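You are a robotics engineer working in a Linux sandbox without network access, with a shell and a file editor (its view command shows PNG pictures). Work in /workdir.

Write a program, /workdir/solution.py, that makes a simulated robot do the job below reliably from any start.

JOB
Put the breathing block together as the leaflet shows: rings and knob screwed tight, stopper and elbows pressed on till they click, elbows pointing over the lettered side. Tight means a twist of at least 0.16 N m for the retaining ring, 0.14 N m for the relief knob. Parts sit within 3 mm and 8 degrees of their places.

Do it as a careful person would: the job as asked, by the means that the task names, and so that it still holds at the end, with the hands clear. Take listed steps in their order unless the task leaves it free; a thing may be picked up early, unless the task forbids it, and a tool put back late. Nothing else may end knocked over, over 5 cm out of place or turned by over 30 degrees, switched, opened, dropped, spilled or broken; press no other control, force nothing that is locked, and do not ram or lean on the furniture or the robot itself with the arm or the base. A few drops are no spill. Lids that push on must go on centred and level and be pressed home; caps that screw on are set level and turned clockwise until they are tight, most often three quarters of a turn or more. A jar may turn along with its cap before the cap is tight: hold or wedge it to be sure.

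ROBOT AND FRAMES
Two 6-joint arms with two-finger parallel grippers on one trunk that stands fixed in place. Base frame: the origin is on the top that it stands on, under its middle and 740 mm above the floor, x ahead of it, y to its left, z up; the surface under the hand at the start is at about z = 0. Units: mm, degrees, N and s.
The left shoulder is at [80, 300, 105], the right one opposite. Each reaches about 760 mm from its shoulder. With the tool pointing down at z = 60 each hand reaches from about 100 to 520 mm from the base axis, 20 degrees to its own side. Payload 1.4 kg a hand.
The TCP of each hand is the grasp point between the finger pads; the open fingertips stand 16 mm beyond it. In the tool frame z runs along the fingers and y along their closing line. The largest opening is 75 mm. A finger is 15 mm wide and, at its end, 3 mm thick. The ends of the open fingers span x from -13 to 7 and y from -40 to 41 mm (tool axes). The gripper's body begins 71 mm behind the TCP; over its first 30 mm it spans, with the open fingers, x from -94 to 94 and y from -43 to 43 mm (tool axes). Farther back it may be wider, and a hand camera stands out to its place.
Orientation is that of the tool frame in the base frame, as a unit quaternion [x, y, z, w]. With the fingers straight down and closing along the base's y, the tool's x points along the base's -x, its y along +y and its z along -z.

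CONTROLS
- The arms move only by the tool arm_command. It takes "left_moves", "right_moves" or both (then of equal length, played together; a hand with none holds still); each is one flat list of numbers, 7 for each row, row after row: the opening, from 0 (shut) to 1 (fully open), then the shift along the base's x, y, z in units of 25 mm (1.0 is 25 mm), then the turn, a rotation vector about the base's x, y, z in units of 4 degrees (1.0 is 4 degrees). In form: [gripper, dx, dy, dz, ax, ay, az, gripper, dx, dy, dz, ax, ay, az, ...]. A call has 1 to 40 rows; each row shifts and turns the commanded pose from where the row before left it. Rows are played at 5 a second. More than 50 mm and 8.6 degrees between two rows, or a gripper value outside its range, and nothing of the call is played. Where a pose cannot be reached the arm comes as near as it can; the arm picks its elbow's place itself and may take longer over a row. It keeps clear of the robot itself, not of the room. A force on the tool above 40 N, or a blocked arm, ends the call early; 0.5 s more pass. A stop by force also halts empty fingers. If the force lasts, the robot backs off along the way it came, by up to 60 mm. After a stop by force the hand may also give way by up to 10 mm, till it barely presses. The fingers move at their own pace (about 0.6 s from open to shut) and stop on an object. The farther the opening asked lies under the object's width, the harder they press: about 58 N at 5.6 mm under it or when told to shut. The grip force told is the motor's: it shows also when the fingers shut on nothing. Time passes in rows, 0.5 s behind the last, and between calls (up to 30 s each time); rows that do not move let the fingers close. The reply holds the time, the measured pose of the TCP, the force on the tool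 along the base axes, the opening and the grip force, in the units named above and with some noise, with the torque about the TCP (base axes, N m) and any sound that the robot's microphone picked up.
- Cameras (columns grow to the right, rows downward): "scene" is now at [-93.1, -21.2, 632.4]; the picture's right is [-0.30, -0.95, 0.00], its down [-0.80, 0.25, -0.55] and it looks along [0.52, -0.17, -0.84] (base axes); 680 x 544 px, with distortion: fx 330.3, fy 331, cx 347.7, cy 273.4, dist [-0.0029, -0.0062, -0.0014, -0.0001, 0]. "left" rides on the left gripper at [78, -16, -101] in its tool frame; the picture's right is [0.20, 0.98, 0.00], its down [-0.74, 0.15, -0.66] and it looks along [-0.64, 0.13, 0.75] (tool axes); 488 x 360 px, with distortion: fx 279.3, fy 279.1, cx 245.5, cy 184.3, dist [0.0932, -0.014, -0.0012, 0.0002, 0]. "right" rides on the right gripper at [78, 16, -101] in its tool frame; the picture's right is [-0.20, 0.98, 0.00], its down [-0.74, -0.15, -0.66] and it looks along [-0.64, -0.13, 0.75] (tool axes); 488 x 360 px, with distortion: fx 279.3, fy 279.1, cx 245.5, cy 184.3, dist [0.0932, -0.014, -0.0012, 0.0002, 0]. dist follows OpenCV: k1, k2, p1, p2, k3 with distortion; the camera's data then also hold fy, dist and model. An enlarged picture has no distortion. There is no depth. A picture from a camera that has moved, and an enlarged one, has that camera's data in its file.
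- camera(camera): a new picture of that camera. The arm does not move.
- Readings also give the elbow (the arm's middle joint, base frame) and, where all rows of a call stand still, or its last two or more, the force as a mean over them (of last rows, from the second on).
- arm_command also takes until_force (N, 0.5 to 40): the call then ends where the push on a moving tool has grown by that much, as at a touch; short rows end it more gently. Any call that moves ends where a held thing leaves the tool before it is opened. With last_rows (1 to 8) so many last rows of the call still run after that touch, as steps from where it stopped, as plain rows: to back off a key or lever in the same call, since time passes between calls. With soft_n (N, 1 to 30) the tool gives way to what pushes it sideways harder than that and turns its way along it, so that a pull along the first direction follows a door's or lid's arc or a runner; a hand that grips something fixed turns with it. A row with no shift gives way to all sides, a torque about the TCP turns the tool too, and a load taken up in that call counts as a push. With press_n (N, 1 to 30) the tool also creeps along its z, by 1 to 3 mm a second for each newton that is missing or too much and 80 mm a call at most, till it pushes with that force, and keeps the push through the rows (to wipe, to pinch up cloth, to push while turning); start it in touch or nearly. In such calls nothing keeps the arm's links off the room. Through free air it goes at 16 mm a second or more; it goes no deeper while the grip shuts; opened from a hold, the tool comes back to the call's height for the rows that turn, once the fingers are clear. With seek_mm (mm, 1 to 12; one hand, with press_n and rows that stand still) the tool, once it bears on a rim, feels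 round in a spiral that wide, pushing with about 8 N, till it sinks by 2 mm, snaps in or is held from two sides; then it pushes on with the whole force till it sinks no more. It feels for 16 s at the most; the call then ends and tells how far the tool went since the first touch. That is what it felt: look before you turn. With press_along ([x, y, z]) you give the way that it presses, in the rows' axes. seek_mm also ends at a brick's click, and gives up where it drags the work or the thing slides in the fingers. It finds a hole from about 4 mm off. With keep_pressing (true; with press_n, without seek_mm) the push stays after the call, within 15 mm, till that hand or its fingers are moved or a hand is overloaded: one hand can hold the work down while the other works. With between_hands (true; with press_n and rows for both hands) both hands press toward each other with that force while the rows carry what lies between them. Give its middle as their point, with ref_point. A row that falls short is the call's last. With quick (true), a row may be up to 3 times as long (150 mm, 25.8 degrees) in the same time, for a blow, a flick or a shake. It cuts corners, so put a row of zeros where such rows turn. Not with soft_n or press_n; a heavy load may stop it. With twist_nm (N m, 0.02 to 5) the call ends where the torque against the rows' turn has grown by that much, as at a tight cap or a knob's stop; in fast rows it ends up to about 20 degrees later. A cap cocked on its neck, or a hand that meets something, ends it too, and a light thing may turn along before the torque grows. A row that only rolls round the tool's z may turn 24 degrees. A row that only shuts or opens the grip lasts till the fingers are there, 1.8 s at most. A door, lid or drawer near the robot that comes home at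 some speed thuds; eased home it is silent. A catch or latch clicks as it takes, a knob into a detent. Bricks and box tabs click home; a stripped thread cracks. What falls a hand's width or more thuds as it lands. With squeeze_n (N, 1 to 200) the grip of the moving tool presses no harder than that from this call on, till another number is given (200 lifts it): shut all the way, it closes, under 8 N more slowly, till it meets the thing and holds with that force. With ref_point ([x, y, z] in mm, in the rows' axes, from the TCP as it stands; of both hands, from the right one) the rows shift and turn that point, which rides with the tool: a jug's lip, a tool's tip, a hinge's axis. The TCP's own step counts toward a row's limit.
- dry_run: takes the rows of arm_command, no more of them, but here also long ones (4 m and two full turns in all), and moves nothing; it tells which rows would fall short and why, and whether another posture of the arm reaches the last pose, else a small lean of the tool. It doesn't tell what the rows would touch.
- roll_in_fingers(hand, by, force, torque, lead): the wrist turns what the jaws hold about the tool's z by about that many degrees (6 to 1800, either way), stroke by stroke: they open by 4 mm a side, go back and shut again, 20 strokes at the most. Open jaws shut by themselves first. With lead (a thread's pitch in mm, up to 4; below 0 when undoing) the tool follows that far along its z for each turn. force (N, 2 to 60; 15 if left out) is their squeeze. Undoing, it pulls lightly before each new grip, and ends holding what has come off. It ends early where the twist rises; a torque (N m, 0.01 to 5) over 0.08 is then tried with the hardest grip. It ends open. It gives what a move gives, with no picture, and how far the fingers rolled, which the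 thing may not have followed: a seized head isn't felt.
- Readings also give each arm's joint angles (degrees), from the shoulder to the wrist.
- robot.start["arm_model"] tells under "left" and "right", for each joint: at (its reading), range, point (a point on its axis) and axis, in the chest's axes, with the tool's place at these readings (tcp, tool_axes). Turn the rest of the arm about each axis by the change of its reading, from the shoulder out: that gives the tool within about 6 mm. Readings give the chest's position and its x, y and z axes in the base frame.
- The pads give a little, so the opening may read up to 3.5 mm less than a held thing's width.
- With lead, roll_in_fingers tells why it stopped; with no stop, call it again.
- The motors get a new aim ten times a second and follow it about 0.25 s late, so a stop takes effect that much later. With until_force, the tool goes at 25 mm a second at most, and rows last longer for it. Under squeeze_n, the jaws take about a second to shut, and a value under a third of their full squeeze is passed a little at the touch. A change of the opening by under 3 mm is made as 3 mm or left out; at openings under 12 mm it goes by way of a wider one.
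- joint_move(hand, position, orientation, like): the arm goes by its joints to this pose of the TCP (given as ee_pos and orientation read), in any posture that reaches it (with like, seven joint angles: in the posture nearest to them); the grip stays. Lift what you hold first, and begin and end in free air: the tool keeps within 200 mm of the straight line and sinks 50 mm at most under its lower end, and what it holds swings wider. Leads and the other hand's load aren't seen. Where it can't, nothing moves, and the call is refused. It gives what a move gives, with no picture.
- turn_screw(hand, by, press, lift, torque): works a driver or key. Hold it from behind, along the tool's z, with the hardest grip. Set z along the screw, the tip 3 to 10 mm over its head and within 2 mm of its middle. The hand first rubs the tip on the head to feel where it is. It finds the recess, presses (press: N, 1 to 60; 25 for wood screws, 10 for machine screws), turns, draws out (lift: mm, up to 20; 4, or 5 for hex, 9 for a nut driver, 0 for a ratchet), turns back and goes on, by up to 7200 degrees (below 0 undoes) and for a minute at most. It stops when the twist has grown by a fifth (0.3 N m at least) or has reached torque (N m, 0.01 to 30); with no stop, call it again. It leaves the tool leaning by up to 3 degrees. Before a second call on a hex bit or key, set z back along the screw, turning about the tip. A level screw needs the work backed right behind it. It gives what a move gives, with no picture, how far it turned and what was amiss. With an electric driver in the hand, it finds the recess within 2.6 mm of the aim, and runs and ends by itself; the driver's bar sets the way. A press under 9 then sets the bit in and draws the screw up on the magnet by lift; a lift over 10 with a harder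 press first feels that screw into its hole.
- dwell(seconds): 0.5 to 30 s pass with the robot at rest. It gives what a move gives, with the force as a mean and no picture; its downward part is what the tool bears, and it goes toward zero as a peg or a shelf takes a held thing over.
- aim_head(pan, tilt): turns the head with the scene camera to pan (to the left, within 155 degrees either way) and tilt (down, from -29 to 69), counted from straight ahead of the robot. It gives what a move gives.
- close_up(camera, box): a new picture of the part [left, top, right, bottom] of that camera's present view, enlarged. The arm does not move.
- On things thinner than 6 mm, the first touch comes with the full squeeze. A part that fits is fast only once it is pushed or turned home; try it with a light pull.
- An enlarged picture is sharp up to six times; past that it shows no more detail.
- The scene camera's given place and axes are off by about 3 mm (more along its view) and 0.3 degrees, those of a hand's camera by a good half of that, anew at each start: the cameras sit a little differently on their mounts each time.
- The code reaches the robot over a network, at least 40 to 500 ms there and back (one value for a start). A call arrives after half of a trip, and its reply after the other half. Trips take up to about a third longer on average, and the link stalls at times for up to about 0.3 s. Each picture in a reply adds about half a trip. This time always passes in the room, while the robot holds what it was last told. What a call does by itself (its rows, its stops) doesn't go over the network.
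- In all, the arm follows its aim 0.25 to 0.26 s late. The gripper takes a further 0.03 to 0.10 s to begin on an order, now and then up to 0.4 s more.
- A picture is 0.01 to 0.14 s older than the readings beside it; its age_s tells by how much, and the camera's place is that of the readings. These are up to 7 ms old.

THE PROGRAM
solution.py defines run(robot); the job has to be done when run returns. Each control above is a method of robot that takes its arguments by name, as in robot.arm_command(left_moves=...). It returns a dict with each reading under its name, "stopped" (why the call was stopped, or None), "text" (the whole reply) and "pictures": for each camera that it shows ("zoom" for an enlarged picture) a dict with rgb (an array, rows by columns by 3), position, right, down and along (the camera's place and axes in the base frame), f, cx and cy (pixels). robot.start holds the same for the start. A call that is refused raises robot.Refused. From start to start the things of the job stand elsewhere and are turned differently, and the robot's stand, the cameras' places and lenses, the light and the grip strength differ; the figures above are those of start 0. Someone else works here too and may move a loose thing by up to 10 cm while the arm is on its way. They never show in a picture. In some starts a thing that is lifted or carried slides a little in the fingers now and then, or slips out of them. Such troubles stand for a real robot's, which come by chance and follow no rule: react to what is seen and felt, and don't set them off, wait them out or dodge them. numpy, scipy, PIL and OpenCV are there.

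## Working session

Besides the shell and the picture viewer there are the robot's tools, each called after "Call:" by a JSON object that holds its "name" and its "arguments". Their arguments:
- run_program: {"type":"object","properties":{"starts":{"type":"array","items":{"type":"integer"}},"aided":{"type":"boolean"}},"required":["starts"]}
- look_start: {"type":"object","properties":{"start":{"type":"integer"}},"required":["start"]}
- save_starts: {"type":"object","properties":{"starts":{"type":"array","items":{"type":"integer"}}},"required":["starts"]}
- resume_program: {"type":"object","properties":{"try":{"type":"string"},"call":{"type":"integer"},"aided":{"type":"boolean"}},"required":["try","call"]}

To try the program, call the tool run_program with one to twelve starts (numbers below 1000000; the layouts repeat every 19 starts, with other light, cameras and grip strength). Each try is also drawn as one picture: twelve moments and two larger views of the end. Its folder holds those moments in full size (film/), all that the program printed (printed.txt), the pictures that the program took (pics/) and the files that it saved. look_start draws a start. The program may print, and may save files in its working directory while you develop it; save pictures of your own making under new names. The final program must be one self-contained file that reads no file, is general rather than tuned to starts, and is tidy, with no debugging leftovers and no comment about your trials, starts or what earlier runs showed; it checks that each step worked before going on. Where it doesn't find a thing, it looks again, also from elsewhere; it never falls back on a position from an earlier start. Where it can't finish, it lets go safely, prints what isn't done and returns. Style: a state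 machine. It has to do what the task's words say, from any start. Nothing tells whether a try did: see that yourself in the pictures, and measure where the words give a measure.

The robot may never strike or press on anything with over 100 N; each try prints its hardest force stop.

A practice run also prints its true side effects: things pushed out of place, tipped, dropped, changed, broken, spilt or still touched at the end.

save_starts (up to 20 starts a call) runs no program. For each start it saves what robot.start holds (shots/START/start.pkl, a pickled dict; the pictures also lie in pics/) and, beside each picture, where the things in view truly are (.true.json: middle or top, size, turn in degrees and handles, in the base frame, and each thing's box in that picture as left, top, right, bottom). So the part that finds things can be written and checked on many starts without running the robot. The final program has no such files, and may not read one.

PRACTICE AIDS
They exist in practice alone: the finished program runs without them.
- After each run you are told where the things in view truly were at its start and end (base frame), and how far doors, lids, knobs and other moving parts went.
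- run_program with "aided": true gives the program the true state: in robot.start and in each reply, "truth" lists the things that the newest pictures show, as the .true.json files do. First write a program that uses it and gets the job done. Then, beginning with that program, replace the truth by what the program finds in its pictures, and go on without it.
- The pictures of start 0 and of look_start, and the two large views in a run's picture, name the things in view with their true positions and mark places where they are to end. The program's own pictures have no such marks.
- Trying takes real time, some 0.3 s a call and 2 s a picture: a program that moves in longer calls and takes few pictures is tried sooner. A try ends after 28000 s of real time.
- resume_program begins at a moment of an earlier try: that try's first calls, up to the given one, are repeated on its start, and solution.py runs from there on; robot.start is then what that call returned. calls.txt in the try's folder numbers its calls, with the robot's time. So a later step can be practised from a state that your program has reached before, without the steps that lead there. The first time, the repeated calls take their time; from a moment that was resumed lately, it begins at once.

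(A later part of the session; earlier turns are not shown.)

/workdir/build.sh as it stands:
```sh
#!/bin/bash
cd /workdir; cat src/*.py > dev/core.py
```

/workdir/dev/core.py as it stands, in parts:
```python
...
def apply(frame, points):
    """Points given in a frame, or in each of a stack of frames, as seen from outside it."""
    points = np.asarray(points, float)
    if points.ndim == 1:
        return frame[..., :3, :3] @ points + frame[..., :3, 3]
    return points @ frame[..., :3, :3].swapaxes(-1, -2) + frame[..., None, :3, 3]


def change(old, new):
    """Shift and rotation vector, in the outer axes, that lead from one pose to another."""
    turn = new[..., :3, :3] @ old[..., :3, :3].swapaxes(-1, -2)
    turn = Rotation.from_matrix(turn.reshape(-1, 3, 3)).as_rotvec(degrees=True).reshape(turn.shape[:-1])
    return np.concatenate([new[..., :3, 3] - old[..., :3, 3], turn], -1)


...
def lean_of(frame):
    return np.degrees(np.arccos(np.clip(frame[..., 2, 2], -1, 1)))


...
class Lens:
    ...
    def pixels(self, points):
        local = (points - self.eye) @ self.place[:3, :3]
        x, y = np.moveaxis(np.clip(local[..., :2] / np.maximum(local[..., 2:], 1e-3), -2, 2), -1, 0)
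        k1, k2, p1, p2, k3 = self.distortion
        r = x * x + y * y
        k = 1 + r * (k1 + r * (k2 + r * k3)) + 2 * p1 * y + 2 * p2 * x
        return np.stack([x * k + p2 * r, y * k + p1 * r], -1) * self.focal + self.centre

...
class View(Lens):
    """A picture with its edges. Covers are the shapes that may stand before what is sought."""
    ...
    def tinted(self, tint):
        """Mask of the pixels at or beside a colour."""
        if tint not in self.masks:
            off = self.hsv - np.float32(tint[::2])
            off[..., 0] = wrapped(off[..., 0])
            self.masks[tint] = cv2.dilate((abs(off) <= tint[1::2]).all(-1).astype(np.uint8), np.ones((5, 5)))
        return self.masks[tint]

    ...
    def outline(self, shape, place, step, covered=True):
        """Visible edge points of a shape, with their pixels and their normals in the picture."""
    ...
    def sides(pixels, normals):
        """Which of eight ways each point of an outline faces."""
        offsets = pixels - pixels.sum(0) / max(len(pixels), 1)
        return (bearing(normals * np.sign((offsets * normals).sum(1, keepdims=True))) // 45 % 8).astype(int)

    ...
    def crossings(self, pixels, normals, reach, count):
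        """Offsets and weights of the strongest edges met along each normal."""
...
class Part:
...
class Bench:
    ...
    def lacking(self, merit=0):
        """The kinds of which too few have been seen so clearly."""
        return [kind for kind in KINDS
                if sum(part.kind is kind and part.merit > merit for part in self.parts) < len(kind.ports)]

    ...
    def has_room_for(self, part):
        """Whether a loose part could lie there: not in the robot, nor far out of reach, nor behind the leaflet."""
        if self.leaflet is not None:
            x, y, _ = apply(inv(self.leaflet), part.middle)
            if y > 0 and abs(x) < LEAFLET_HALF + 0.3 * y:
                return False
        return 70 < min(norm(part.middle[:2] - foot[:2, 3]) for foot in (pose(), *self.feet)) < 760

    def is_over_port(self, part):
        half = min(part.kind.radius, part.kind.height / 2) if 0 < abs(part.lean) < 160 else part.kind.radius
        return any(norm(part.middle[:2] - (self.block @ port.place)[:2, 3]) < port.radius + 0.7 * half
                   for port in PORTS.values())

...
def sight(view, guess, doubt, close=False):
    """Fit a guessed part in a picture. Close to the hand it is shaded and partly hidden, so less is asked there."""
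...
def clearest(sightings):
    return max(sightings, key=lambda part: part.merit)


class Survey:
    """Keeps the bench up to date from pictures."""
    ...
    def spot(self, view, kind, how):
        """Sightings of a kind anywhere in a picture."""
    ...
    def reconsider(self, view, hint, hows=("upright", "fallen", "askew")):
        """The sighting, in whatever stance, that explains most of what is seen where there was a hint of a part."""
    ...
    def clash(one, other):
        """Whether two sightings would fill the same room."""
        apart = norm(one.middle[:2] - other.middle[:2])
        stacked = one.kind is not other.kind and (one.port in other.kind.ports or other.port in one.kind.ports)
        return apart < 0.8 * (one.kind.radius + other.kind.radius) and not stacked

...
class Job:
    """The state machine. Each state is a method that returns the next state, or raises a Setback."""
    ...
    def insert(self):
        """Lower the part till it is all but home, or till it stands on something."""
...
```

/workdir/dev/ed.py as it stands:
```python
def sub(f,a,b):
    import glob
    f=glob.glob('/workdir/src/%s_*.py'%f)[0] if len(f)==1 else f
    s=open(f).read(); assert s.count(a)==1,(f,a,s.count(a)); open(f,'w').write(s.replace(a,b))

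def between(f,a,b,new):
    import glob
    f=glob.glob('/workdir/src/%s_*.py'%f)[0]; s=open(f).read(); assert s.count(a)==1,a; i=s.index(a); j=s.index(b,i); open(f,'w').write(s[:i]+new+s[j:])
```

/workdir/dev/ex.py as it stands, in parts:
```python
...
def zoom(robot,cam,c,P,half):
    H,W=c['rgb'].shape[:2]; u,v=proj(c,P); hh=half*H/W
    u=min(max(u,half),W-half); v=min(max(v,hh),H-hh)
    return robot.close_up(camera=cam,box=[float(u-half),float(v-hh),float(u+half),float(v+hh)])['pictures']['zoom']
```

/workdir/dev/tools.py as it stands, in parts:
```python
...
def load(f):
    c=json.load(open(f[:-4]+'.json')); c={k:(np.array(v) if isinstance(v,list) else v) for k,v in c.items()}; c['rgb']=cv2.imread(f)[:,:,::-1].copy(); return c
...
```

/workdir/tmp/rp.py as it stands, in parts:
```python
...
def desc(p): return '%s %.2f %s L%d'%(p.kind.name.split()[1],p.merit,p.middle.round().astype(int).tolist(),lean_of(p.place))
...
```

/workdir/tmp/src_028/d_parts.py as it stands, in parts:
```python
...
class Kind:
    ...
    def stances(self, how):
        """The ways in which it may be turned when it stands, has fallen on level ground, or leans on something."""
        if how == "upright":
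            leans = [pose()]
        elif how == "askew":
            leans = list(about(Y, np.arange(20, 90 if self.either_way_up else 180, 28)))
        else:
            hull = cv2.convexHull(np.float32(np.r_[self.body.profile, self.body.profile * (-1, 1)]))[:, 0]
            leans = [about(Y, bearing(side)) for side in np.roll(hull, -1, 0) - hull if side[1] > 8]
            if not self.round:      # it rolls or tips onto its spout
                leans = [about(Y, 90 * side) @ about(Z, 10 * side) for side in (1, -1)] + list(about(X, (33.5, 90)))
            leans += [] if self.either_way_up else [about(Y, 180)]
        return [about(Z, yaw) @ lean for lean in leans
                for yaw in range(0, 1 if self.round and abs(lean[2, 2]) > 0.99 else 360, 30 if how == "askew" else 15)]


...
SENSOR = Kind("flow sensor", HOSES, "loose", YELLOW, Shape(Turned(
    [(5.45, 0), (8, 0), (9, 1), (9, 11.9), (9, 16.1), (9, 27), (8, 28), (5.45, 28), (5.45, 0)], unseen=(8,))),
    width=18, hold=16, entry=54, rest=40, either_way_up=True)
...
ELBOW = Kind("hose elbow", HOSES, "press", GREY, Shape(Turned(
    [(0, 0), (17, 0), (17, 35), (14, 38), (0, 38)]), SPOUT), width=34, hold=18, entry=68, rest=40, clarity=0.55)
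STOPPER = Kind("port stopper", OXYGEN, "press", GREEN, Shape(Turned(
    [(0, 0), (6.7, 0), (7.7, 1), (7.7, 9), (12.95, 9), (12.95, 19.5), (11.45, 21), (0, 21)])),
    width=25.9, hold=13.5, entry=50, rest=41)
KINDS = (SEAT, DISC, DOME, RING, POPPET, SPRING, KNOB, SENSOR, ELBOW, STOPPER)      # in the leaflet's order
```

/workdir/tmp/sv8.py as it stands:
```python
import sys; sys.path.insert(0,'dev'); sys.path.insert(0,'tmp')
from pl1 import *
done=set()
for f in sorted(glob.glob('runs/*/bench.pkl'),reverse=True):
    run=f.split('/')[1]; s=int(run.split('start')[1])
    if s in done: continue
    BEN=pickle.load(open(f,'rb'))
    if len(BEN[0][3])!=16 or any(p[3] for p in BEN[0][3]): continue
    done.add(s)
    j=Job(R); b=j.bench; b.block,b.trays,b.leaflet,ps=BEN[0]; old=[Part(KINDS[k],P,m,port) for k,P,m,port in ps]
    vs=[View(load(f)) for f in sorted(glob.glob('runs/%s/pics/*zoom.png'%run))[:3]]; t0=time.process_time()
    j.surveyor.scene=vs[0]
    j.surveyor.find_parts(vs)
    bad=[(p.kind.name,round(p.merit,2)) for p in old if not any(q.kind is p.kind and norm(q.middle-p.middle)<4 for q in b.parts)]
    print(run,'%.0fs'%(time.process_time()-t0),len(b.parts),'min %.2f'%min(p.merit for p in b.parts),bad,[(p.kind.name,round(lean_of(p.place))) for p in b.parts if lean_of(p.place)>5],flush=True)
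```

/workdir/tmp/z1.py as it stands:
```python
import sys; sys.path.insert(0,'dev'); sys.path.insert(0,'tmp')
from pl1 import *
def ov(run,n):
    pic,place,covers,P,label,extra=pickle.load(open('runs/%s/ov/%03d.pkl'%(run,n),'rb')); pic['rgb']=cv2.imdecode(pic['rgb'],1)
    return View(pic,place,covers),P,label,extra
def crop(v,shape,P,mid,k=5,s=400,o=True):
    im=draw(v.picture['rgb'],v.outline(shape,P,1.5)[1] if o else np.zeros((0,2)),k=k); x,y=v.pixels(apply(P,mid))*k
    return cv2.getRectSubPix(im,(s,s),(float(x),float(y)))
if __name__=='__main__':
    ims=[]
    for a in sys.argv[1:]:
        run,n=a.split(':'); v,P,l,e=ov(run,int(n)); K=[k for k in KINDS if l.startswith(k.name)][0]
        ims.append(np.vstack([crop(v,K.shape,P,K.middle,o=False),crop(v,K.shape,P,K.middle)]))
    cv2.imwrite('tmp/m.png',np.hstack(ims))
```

View /workdir/tmp/m.png

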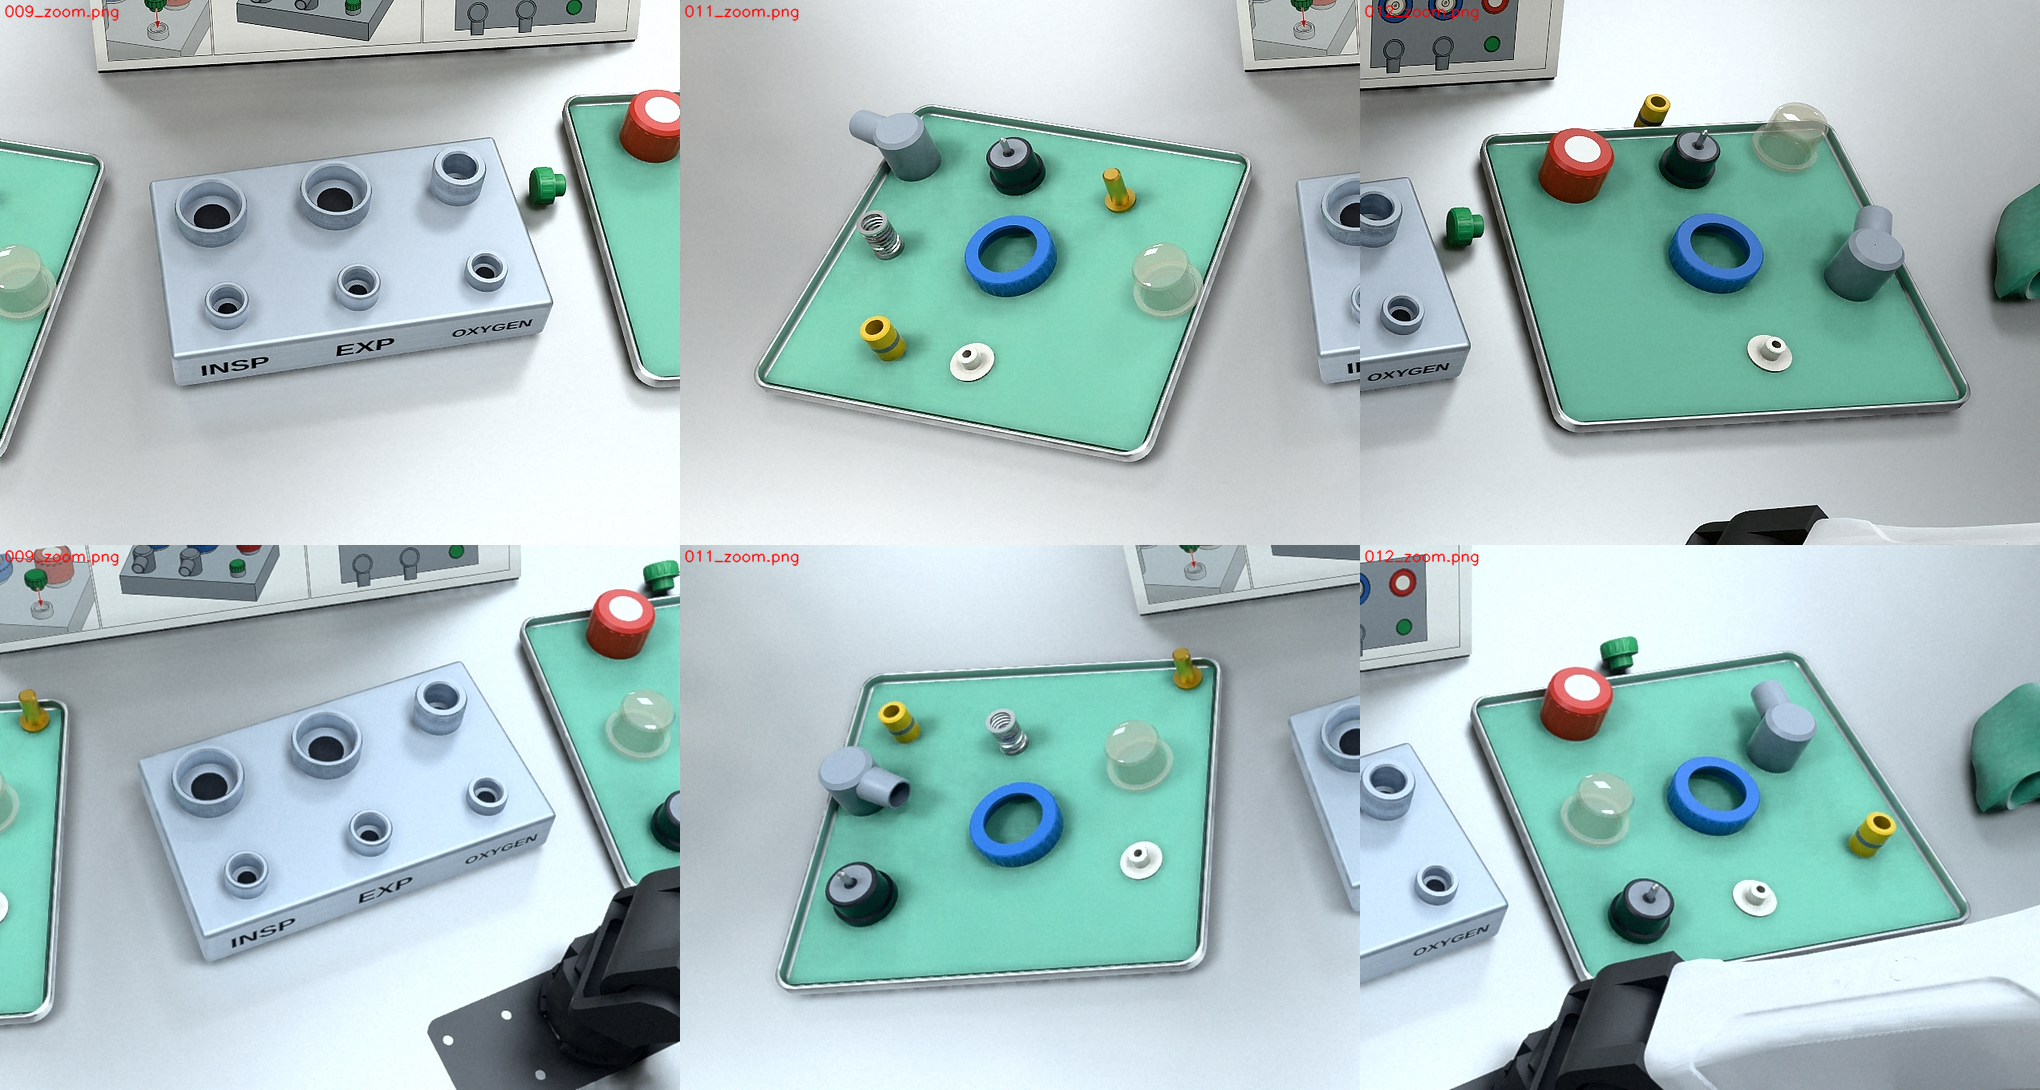

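```bash
cd /workdir && ls runs/027_start67/pics | grep png | head -12 | tr '\n' ' '; ls runs/025_start56/pics | grep png | head -12 | tr '\n' ' '; python3 - <<'E'
import json,glob
for f in glob.glob('/workdir/shots/16/pics/*scene*.true.json')+glob.glob('/workdir/shots/16/*scene*.true.json'):
    d=json.load(open(f)); 
    for t in (d if isinstance(d,list) else d.get('things',d)):
        if 'stopper' in str(t): print(t)
E
grep -n stopper runs/027_start54/notes.txt | grep -v '^[0-9]*:  block' | head; ls -d runs/*start16 runs/*start35 runs/*start54
```

```text
000_left.png 000_right.png 000_scene.png 008_scene.png 009_zoom.png 011_zoom.png 012_zoom.png 015_left.png 016_left.png 018_left.png 021_left.png 023_left.png 000_left.png 000_right.png 000_scene.png 008_scene.png 011_scene.png 012_zoom.png 014_zoom.png 015_zoom.png 018_left.png 019_left.png 021_left.png 023_left.png 3:  recon port stopper 0.31 0.39 [347.2 -529.5 12.9] 89.79 #1
4:  recon port stopper 0.36 0.40 [347.3 -529.5 12.9] 89.86 #2
5:  recon port stopper 0.03 0.03 [71.1 -770.3 13.0] 90.19 #3
6:  recon port stopper 0.32 0.38 [347.4 -529.6 12.9] 89.72 #4
7:  recon port stopper 0.35 0.37 [347.3 -529.5 12.9] 89.66 #5
8:  recon port stopper 0.05 0.03 [397.3 -54.0 20.9] 90.13 #6
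16:  recon port stopper 0.29 0.37 [347.3 -529.5 12.9] 89.84 #7
17:  recon port stopper 0.35 0.40 [347.3 -529.5 12.9] 89.83 #8
25:  recon port stopper 0.30 0.40 [347.3 -529.5 12.9] 89.84 #9
26:  recon port stopper 0.35 0.40 [347.3 -529.5 12.9] 89.87 #10
runs/008_start16
runs/016_start16
runs/024_start35
runs/027_start54
```

```bash
cd /workdir && cat > tmp/sv9.py <<'E'
import sys; sys.path.insert(0,'dev'); sys.path.insert(0,'tmp')
from z1 import *
ims=[]
for run,kind in (('027_start67',ELBOW),('027_start67',SENSOR),('025_start56',ELBOW),('027_start54',STOPPER)):
    BEN=pickle.load(open('runs/%s/bench.pkl'%run,'rb'))
    j=Job(R); b=j.bench; b.block,b.trays,b.leaflet,ps=BEN[0]; old=[Part(KINDS[k],P,m,port) for k,P,m,port in ps]
    vs=[View(load(f)) for f in sorted(glob.glob('runs/%s/pics/*zoom.png'%run))[:3]]; print(sorted(glob.glob('runs/%s/pics/*zoom.png'%run))[:3])
E
python3 tmp/sv9.py; python3 tmp/z1.py 027_start54:1 027_start54:2
```

```text
['runs/027_start67/pics/009_zoom.png', 'runs/027_start67/pics/011_zoom.png', 'runs/027_start67/pics/012_zoom.png']
['runs/027_start67/pics/009_zoom.png', 'runs/027_start67/pics/011_zoom.png', 'runs/027_start67/pics/012_zoom.png']
['runs/025_start56/pics/012_zoom.png', 'runs/025_start56/pics/014_zoom.png', 'runs/025_start56/pics/015_zoom.png']
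['runs/027_start54/pics/009_zoom.png', 'runs/027_start54/pics/011_zoom.png', 'runs/027_start54/pics/012_zoom.png']
```

View /workdir/tmp/m.png

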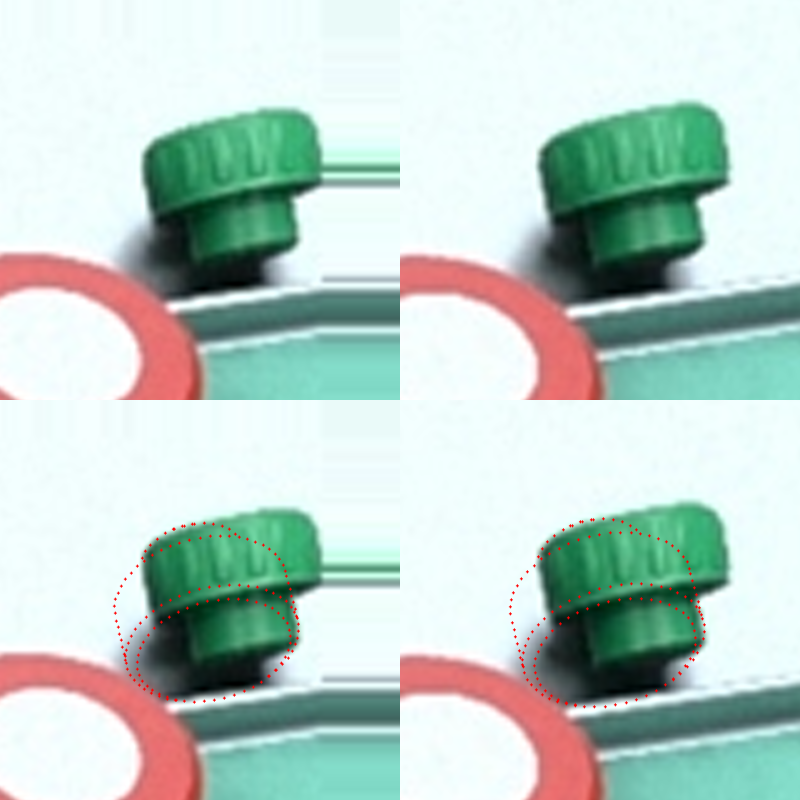

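```bash
cd /workdir && sed -i 's/if side\[1\] > 8\]/if side[1] > 7.5]/' src/d_parts.py && ./build.sh && cat > tmp/sv9.py <<'E'
import sys; sys.path.insert(0,'dev'); sys.path.insert(0,'tmp')
from z1 import *
from rp import desc
for k in KINDS: print(k.name,sorted({round(lean_of(s)) for s in k.stances('fallen')}))
for run,kind in (('027_start67',ELBOW),('027_start67',SENSOR),('025_start56',ELBOW),('027_start54',STOPPER)):
    BEN=pickle.load(open('runs/%s/bench.pkl'%run,'rb'))
    j=Job(R); b=j.bench; b.block,b.trays,b.leaflet,ps=BEN[0]; old=[Part(KINDS[k],P,m,port) for k,P,m,port in ps if KINDS[k] is kind]
    vs=[View(load(f)) for f in sorted(glob.glob('runs/%s/pics/*zoom.png'%run))[:3]]; s=j.surveyor; s.scene=vs[0]
    print(run,[(desc(p),b.has_room_for(p),b.is_over_port(p)) for p in old])
    for v in vs: print('   ',[desc(p) for p in sorted(s.spot(v,kind,'fallen' if kind is STOPPER else 'upright'),key=lambda p:-p.merit)[:3]])
E
python3 tmp/sv9.py; cat tmp/sv8.out | wc -l; grep -v ' 16 min .* \[\] ' tmp/sv8.out
```

```text
valve seat [99, 132, 180]
valve disc [127, 180]
valve dome [99, 180]
retaining ring [90, 180]
relief poppet [99, 180]
relief spring [90]
relief knob [90, 180]
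flow sensor [90]
hose elbow [33, 34, 90, 180]
port stopper [57, 90, 180]
027_start67 [('elbow 1.08 [482, 251, 27] L0', np.True_, False), ('elbow 1.02 [270, -536, 27] L0', np.True_, False)]
    ['elbow 0.42 [250, -52, 71] L0', 'elbow 0.41 [251, -50, 71] L1', 'elbow 0.39 [250, -52, 71] L0']
    ['elbow 1.09 [482, 251, 27] L0', 'elbow 1.09 [482, 251, 27] L0', 'elbow 1.09 [482, 251, 27] L0']
    ['elbow 0.48 [384, -544, 27] L0', 'elbow 0.48 [384, -544, 27] L0', 'elbow 0.47 [384, -544, 27] L0']
027_start67 [('sensor 1.18 [325, 256, 22] L0', np.True_, False), ('sensor 1.04 [426, -456, 22] L0', np.True_, False)]
    ['sensor 0.04 [387, -366, 22] L0']
    ['sensor 1.18 [325, 256, 22] L0', 'sensor 0.23 [315, 249, 22] L0', 'sensor 0.13 [420, 110, 22] L0']
    ['sensor 1.01 [433, -462, 14] L0', 'sensor 1.01 [433, -462, 14] L0', 'sensor 0.04 [388, -366, 22] L0']
025_start56 [('elbow 1.00 [269, 223, 27] L0', np.True_, False), ('elbow 0.94 [362, -527, 27] L0', np.True_, False)]
    ['elbow 0.58 [350, -200, 74] L0', 'elbow 0.58 [350, -200, 74] L0', 'elbow 0.54 [350, -200, 74] L0']
    ['elbow 1.00 [269, 223, 27] L0', 'elbow 1.00 [269, 223, 27] L0', 'elbow 0.99 [269, 223, 27] L0']
    ['elbow 0.55 [350, -198, 74] L0', 'elbow 0.54 [350, -198, 74] L0', 'elbow 0.51 [374, -326, 27] L0']
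027_start54 [('stopper 0.62 [349, -537, 12] L52', np.True_, False)]
    ['stopper 0.54 [348, -537, 12] L57', 'stopper 0.52 [348, -537, 12] L57', 'stopper 0.52 [348, -537, 12] L57']
    []
    ['stopper 0.59 [348, -537, 12] L57', 'stopper 0.58 [348, -537, 12] L57', 'stopper 0.26 [363, -543, 13] L90']
26
027_start67 94s 15 min 0.91 [('flow sensor', 1.04), ('hose elbow', 1.02)] [('port stopper', 90)]
027_start54 20s 15 min 0.86 [('port stopper', 0.62)] []
025_start56 95s 16 min 0.66 [('hose elbow', 0.94)] [('hose elbow', 162)]
```

```bash
cd /workdir && python3 - <<'E'
import sys,re; sys.path.insert(0,'dev')
from ed import sub, between
sub('g','''        """Search pictures for the kinds that are lacking, in ever less likely stances."""
        for how, merit in (("upright", self.SURE), ("fallen", self.SURE), ("askew", self.PRESUMED - 0.01)):
            found = [part for view, kind in product(views, self.bench.lacking(merit))
                     for part in self.spot(view, kind, how)]
''','''        """Search pictures for the lacking kinds, in ever less likely stances. Each round skips what has been found."""
        for how in ("upright", "upright", "fallen", "askew"):
            kinds = self.bench.lacking(self.PRESUMED - 0.01 if how == "askew" else self.SURE)
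            found = [part for view, kind in product(views, kinds) for part in self.spot(view, kind, how)]
''')
E
./build.sh; cat > tmp/sv9.py <<'E'
import sys; sys.path.insert(0,'dev'); sys.path.insert(0,'tmp')
from z1 import *
from rp import desc
run,kind='027_start54',STOPPER
BEN=pickle.load(open('runs/%s/bench.pkl'%run,'rb'))
j=Job(R); b=j.bench; b.block,b.trays,b.leaflet,ps=BEN[0]
vs=[View(load(f)) for f in sorted(glob.glob('runs/%s/pics/*zoom.png'%run))[:3]]; s=j.surveyor; s.scene=vs[0]; v=vs[2]
p=clearest(s.spot(v,kind,'fallen')); q=sight(v,p,(2,2,10,10,10,10)); print(desc(p),desc(q))
for x in (p,q):
    _,px,n=v.outline(kind.shape,x.place,1.5); o,w=v.crossings(px,n,3,2); pull=(w*np.exp(-o**2)).max(1); sd=v.sides(px,n)
    print(pull.mean(),[(round(pull[sd==k].mean(),2),int((sd==k).sum())) for k in range(8)],v.tinted(kind.tint)[px[:,1].astype(int),px[:,0].astype(int)].mean())
cv2.imwrite('tmp/m.png',np.hstack([crop(v,kind.shape,x.place,kind.middle,8) for x in (p,q)]))
E
python3 tmp/sv9.py; pkill -f sv8.py; cat tmp/sv8.out | wc -l; grep -v ' 16 min .* \[\] ' tmp/sv8.out; nohup python3 tmp/sv8.py > tmp/sv8.out 2>&1 &
```

```text
stopper 0.59 [348, -537, 12] L57 stopper 0.61 [348, -536, 13] L52
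0.50678647 [(np.float32(0.52), 3), (np.float32(0.45), 55), (np.float32(0.05), 10), (np.float32(0.61), 15), (np.float32(0.35), 4), (np.float32(0.59), 64), (np.float32(0.43), 13), (np.float32(0.71), 13)] 0.8926553672316384
0.48464665 [(np.float32(nan), 0), (np.float32(0.54), 98), (np.float32(0.0), 1), (np.float32(0.55), 13), (np.float32(nan), 0), (np.float32(0.34), 50), (np.float32(0.02), 2), (np.float32(0.64), 13)] 0.847457627118644
26
027_start67 94s 15 min 0.91 [('flow sensor', 1.04), ('hose elbow', 1.02)] [('port stopper', 90)]
027_start54 20s 15 min 0.86 [('port stopper', 0.62)] []
025_start56 95s 16 min 0.66 [('hose elbow', 0.94)] [('hose elbow', 162)]/workdir/tmp/sv9.py:11: RuntimeWarning: Mean of empty slice.
  print(pull.mean(),[(round(pull[sd==k].mean(),2),int((sd==k).sum())) for k in range(8)],v.tinted(kind.tint)[px[:,1].astype(int),px[:,0].astype(int)].mean())
numpy/_core/_methods.py:144: RuntimeWarning: invalid value encountered in divide
  ret = ret.dtype.type(ret / rcount)
```

View /workdir/tmp/m.png

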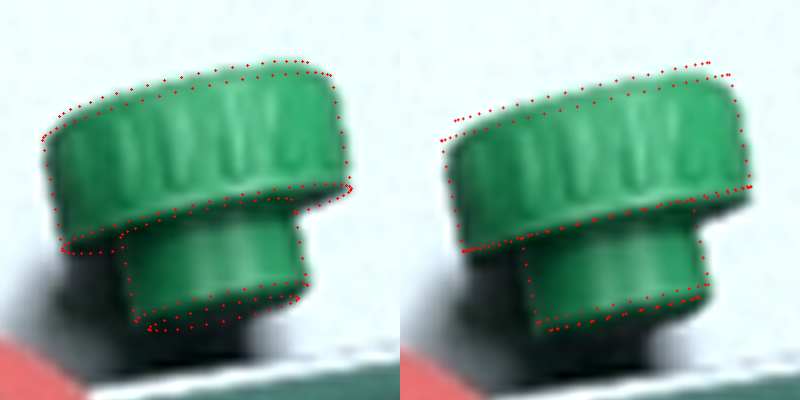

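```bash
cd /workdir && cat > tmp/sp1.py <<'E'
import sys; sys.path.insert(0,'dev'); sys.path.insert(0,'tmp')
from z1 import *
import core
REC=[]; CUR=[None]
_s=View.support
def support(self,shape,place,tint,step):
    r=_s(self,shape,place,tint,step)
    if r>0.07:
        _,px,n=self.outline(shape,place,step); o,w=self.crossings(px,n,3,2); pull=(w*np.exp(-o**2)).max(1); x,y=np.round(px).astype(int).T
        k=[k for k in KINDS if k.shape is shape][0]; mid=apply(place,k.middle)
        true=[i for i,p in enumerate(CUR[0]) if p.kind is k and norm(self.pixels(p.middle)-self.pixels(mid))<6 and abs(p.place[:3,2]@place[:3,2])>.97 and (k.round or norm(change(p.place,place)[3:])<15)]
        near=any(Survey.clash(Part(k,place),p) for p in CUR[0])
        REC.append((CUR[1],KINDS.index(k),true[0] if true else -1 if near else -2,pull,self.sides(px,n),self.tinted(tint)[y,x].mean(),CUR[2].is_over_port(Part(k,place)) or not CUR[2].has_room_for(Part(k,place))))
    return r
View.support=support
t0=time.time()
for f in sorted(glob.glob('runs/02[4578]*/bench.pkl'),reverse=True)[::2]+['runs/027_start54/bench.pkl']:
    run=f.split('/')[1]; BEN=pickle.load(open(f,'rb'))
    if len(BEN[0][3])!=16: continue
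    if time.time()-t0>1300 and '54' not in run: continue
    j=Job(R); b=j.bench; b.block,b.trays,b.leaflet,ps=BEN[0]; old=[Part(KINDS[k],P,m,port) for k,P,m,port in ps]; CUR[:]=[old,run,b]
    vs=[View(load(f)) for f in sorted(glob.glob('runs/%s/pics/*zoom.png'%run))[:3]]; s=j.surveyor; s.scene=vs[0]
    for p in old:
        v=min(vs,key=lambda v:abs(v.pixels(p.middle)/v.size-.5).max()); s.reconsider(v,p,('fallen',) if p.lean else ('upright',)) if p.kind.round else sight(v,p,(2,2,.3,.3,.3))
    b.parts=[Part(p.kind,p.place,1) for p in old]
    for v in vs:
        for k in KINDS:
            for how in ('upright','fallen')[:1+(np.random.random()<.25)]: s.spot(v,k,how)
    pickle.dump(REC,open('tmp/sp1.pkl','wb')); print(run,len(REC),flush=True)
E
python3 tmp/sp1.py > tmp/sp1.out 2>&1; cat tmp/sp1.out | tail -3
```

```text
Still running in the background as job /tmp/bash_jobs.1000/fef57bbd26b3 (pid 8640).
```

```bash
cd /workdir && tail -2 tmp/sp1.out; cat > tmp/sp2.py <<'E'
import sys; sys.path.insert(0,'dev')
from core import *; import pickle
REC=pickle.load(open('tmp/sp1.pkl','rb'))
for pc,pw in ((1,0),(4,0),(10,0),(1,.5),(3,.5)):
    T={}; F={}
    for run,k,t,pull,sides,tint,bad in REC:
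        c=np.bincount(sides); sh=(np.bincount(sides,pull)+pc*pull.mean())/(c+pc); m=np.sqrt(tint)/np.average(1/(sh+.02),weights=(c+1.)**pw)/KINDS[k].clarity
        if t>=0: T[run,k,t]=max(T.get((run,k,t),0),m)
        elif t==-2 and not bad: F[run,k]=max(F.get((run,k),0),m)
    f=lambda D,r:' '.join('%s%.2f'%(KINDS[k[1]].name.split()[1][:3],v) for k,v in sorted(D.items(),key=lambda x:x[1],reverse=r)[:9])
    print(pc,pw,len(T),'med %.2f'%np.median(list(T.values())),f(T,False),'\n     ',f(F,True))
E
python3 tmp/sp2.py;  cat tmp/sv8.out | wc -l; grep -v ' 16 min .* \[\] ' tmp/sv8.out
```

```text
024_start36 6747
027_start54 6967
1 0 272 med 1.07 sto0.61 dom0.75 dom0.75 dom0.78 sto0.78 sen0.81 dom0.81 elb0.82 elb0.82 
      spr0.70 elb0.66 dom0.62 spr0.58 elb0.58 dom0.58 elb0.54 elb0.54 dom0.53
4 0 272 med 1.07 sto0.74 dom0.76 dom0.76 dom0.79 sto0.79 dom0.81 elb0.82 elb0.82 sto0.83 
      dis0.73 spr0.71 elb0.70 dis0.70 dis0.70 dis0.66 dis0.66 spr0.64 dom0.63
10 0 272 med 1.08 dom0.77 dom0.77 dom0.80 sto0.81 dom0.81 sto0.81 elb0.82 elb0.83 sto0.83 
      dis0.91 dis0.86 dis0.82 dis0.81 spr0.79 dis0.76 elb0.75 dis0.73 spr0.72
1 0.5 272 med 1.07 sto0.68 dom0.74 dom0.74 dom0.78 sto0.80 dom0.81 sto0.81 elb0.82 elb0.82 
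      spr0.68 dom0.64 elb0.59 dom0.57 spr0.57 elb0.57 dis0.55 dis0.54 elb0.54
3 0.5 272 med 1.07 dom0.74 dom0.75 sto0.76 dom0.78 sto0.80 dom0.81 sto0.81 elb0.82 elb0.82 
      dis0.71 dis0.70 spr0.69 dis0.68 dis0.65 dis0.64 dom0.64 elb0.62 spr0.61
33
027_start67 30s 16 min 0.91 [('flow sensor', 1.04)] [('port stopper', 90)]
027_start54 21s 15 min 0.86 [('port stopper', 0.62)] []
```

```bash
cd /workdir && pkill -f sv8.py; python3 - <<'E'
import sys,re; sys.path.insert(0,'dev')
from ed import sub, between
sub('c','''        return float(np.sqrt(self.tinted(tint)[y, x].mean()) / np.mean(1 / (shares + 0.02)))''','''        harmonic_mean = 1 / np.average(1 / (shares + 0.02), weights=np.sqrt(counts + 1))
        return float(np.sqrt(self.tinted(tint)[y, x].mean()) * harmonic_mean)''')
E
./build.sh; python3 -c "
import sys; sys.path.insert(0,'/workdir'); import solution; print(solution.run, len(solution.LEFT))"; df -h /workdir | tail -1; free -m | head -2
```

```text
<function run at 0x7f4f90b9c360> 10
/dev/vda        252G  7.8G   74G  10% /
               total        used        free      shared  buff/cache   available
Mem:            3984         432        3361          13         446        3552
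```

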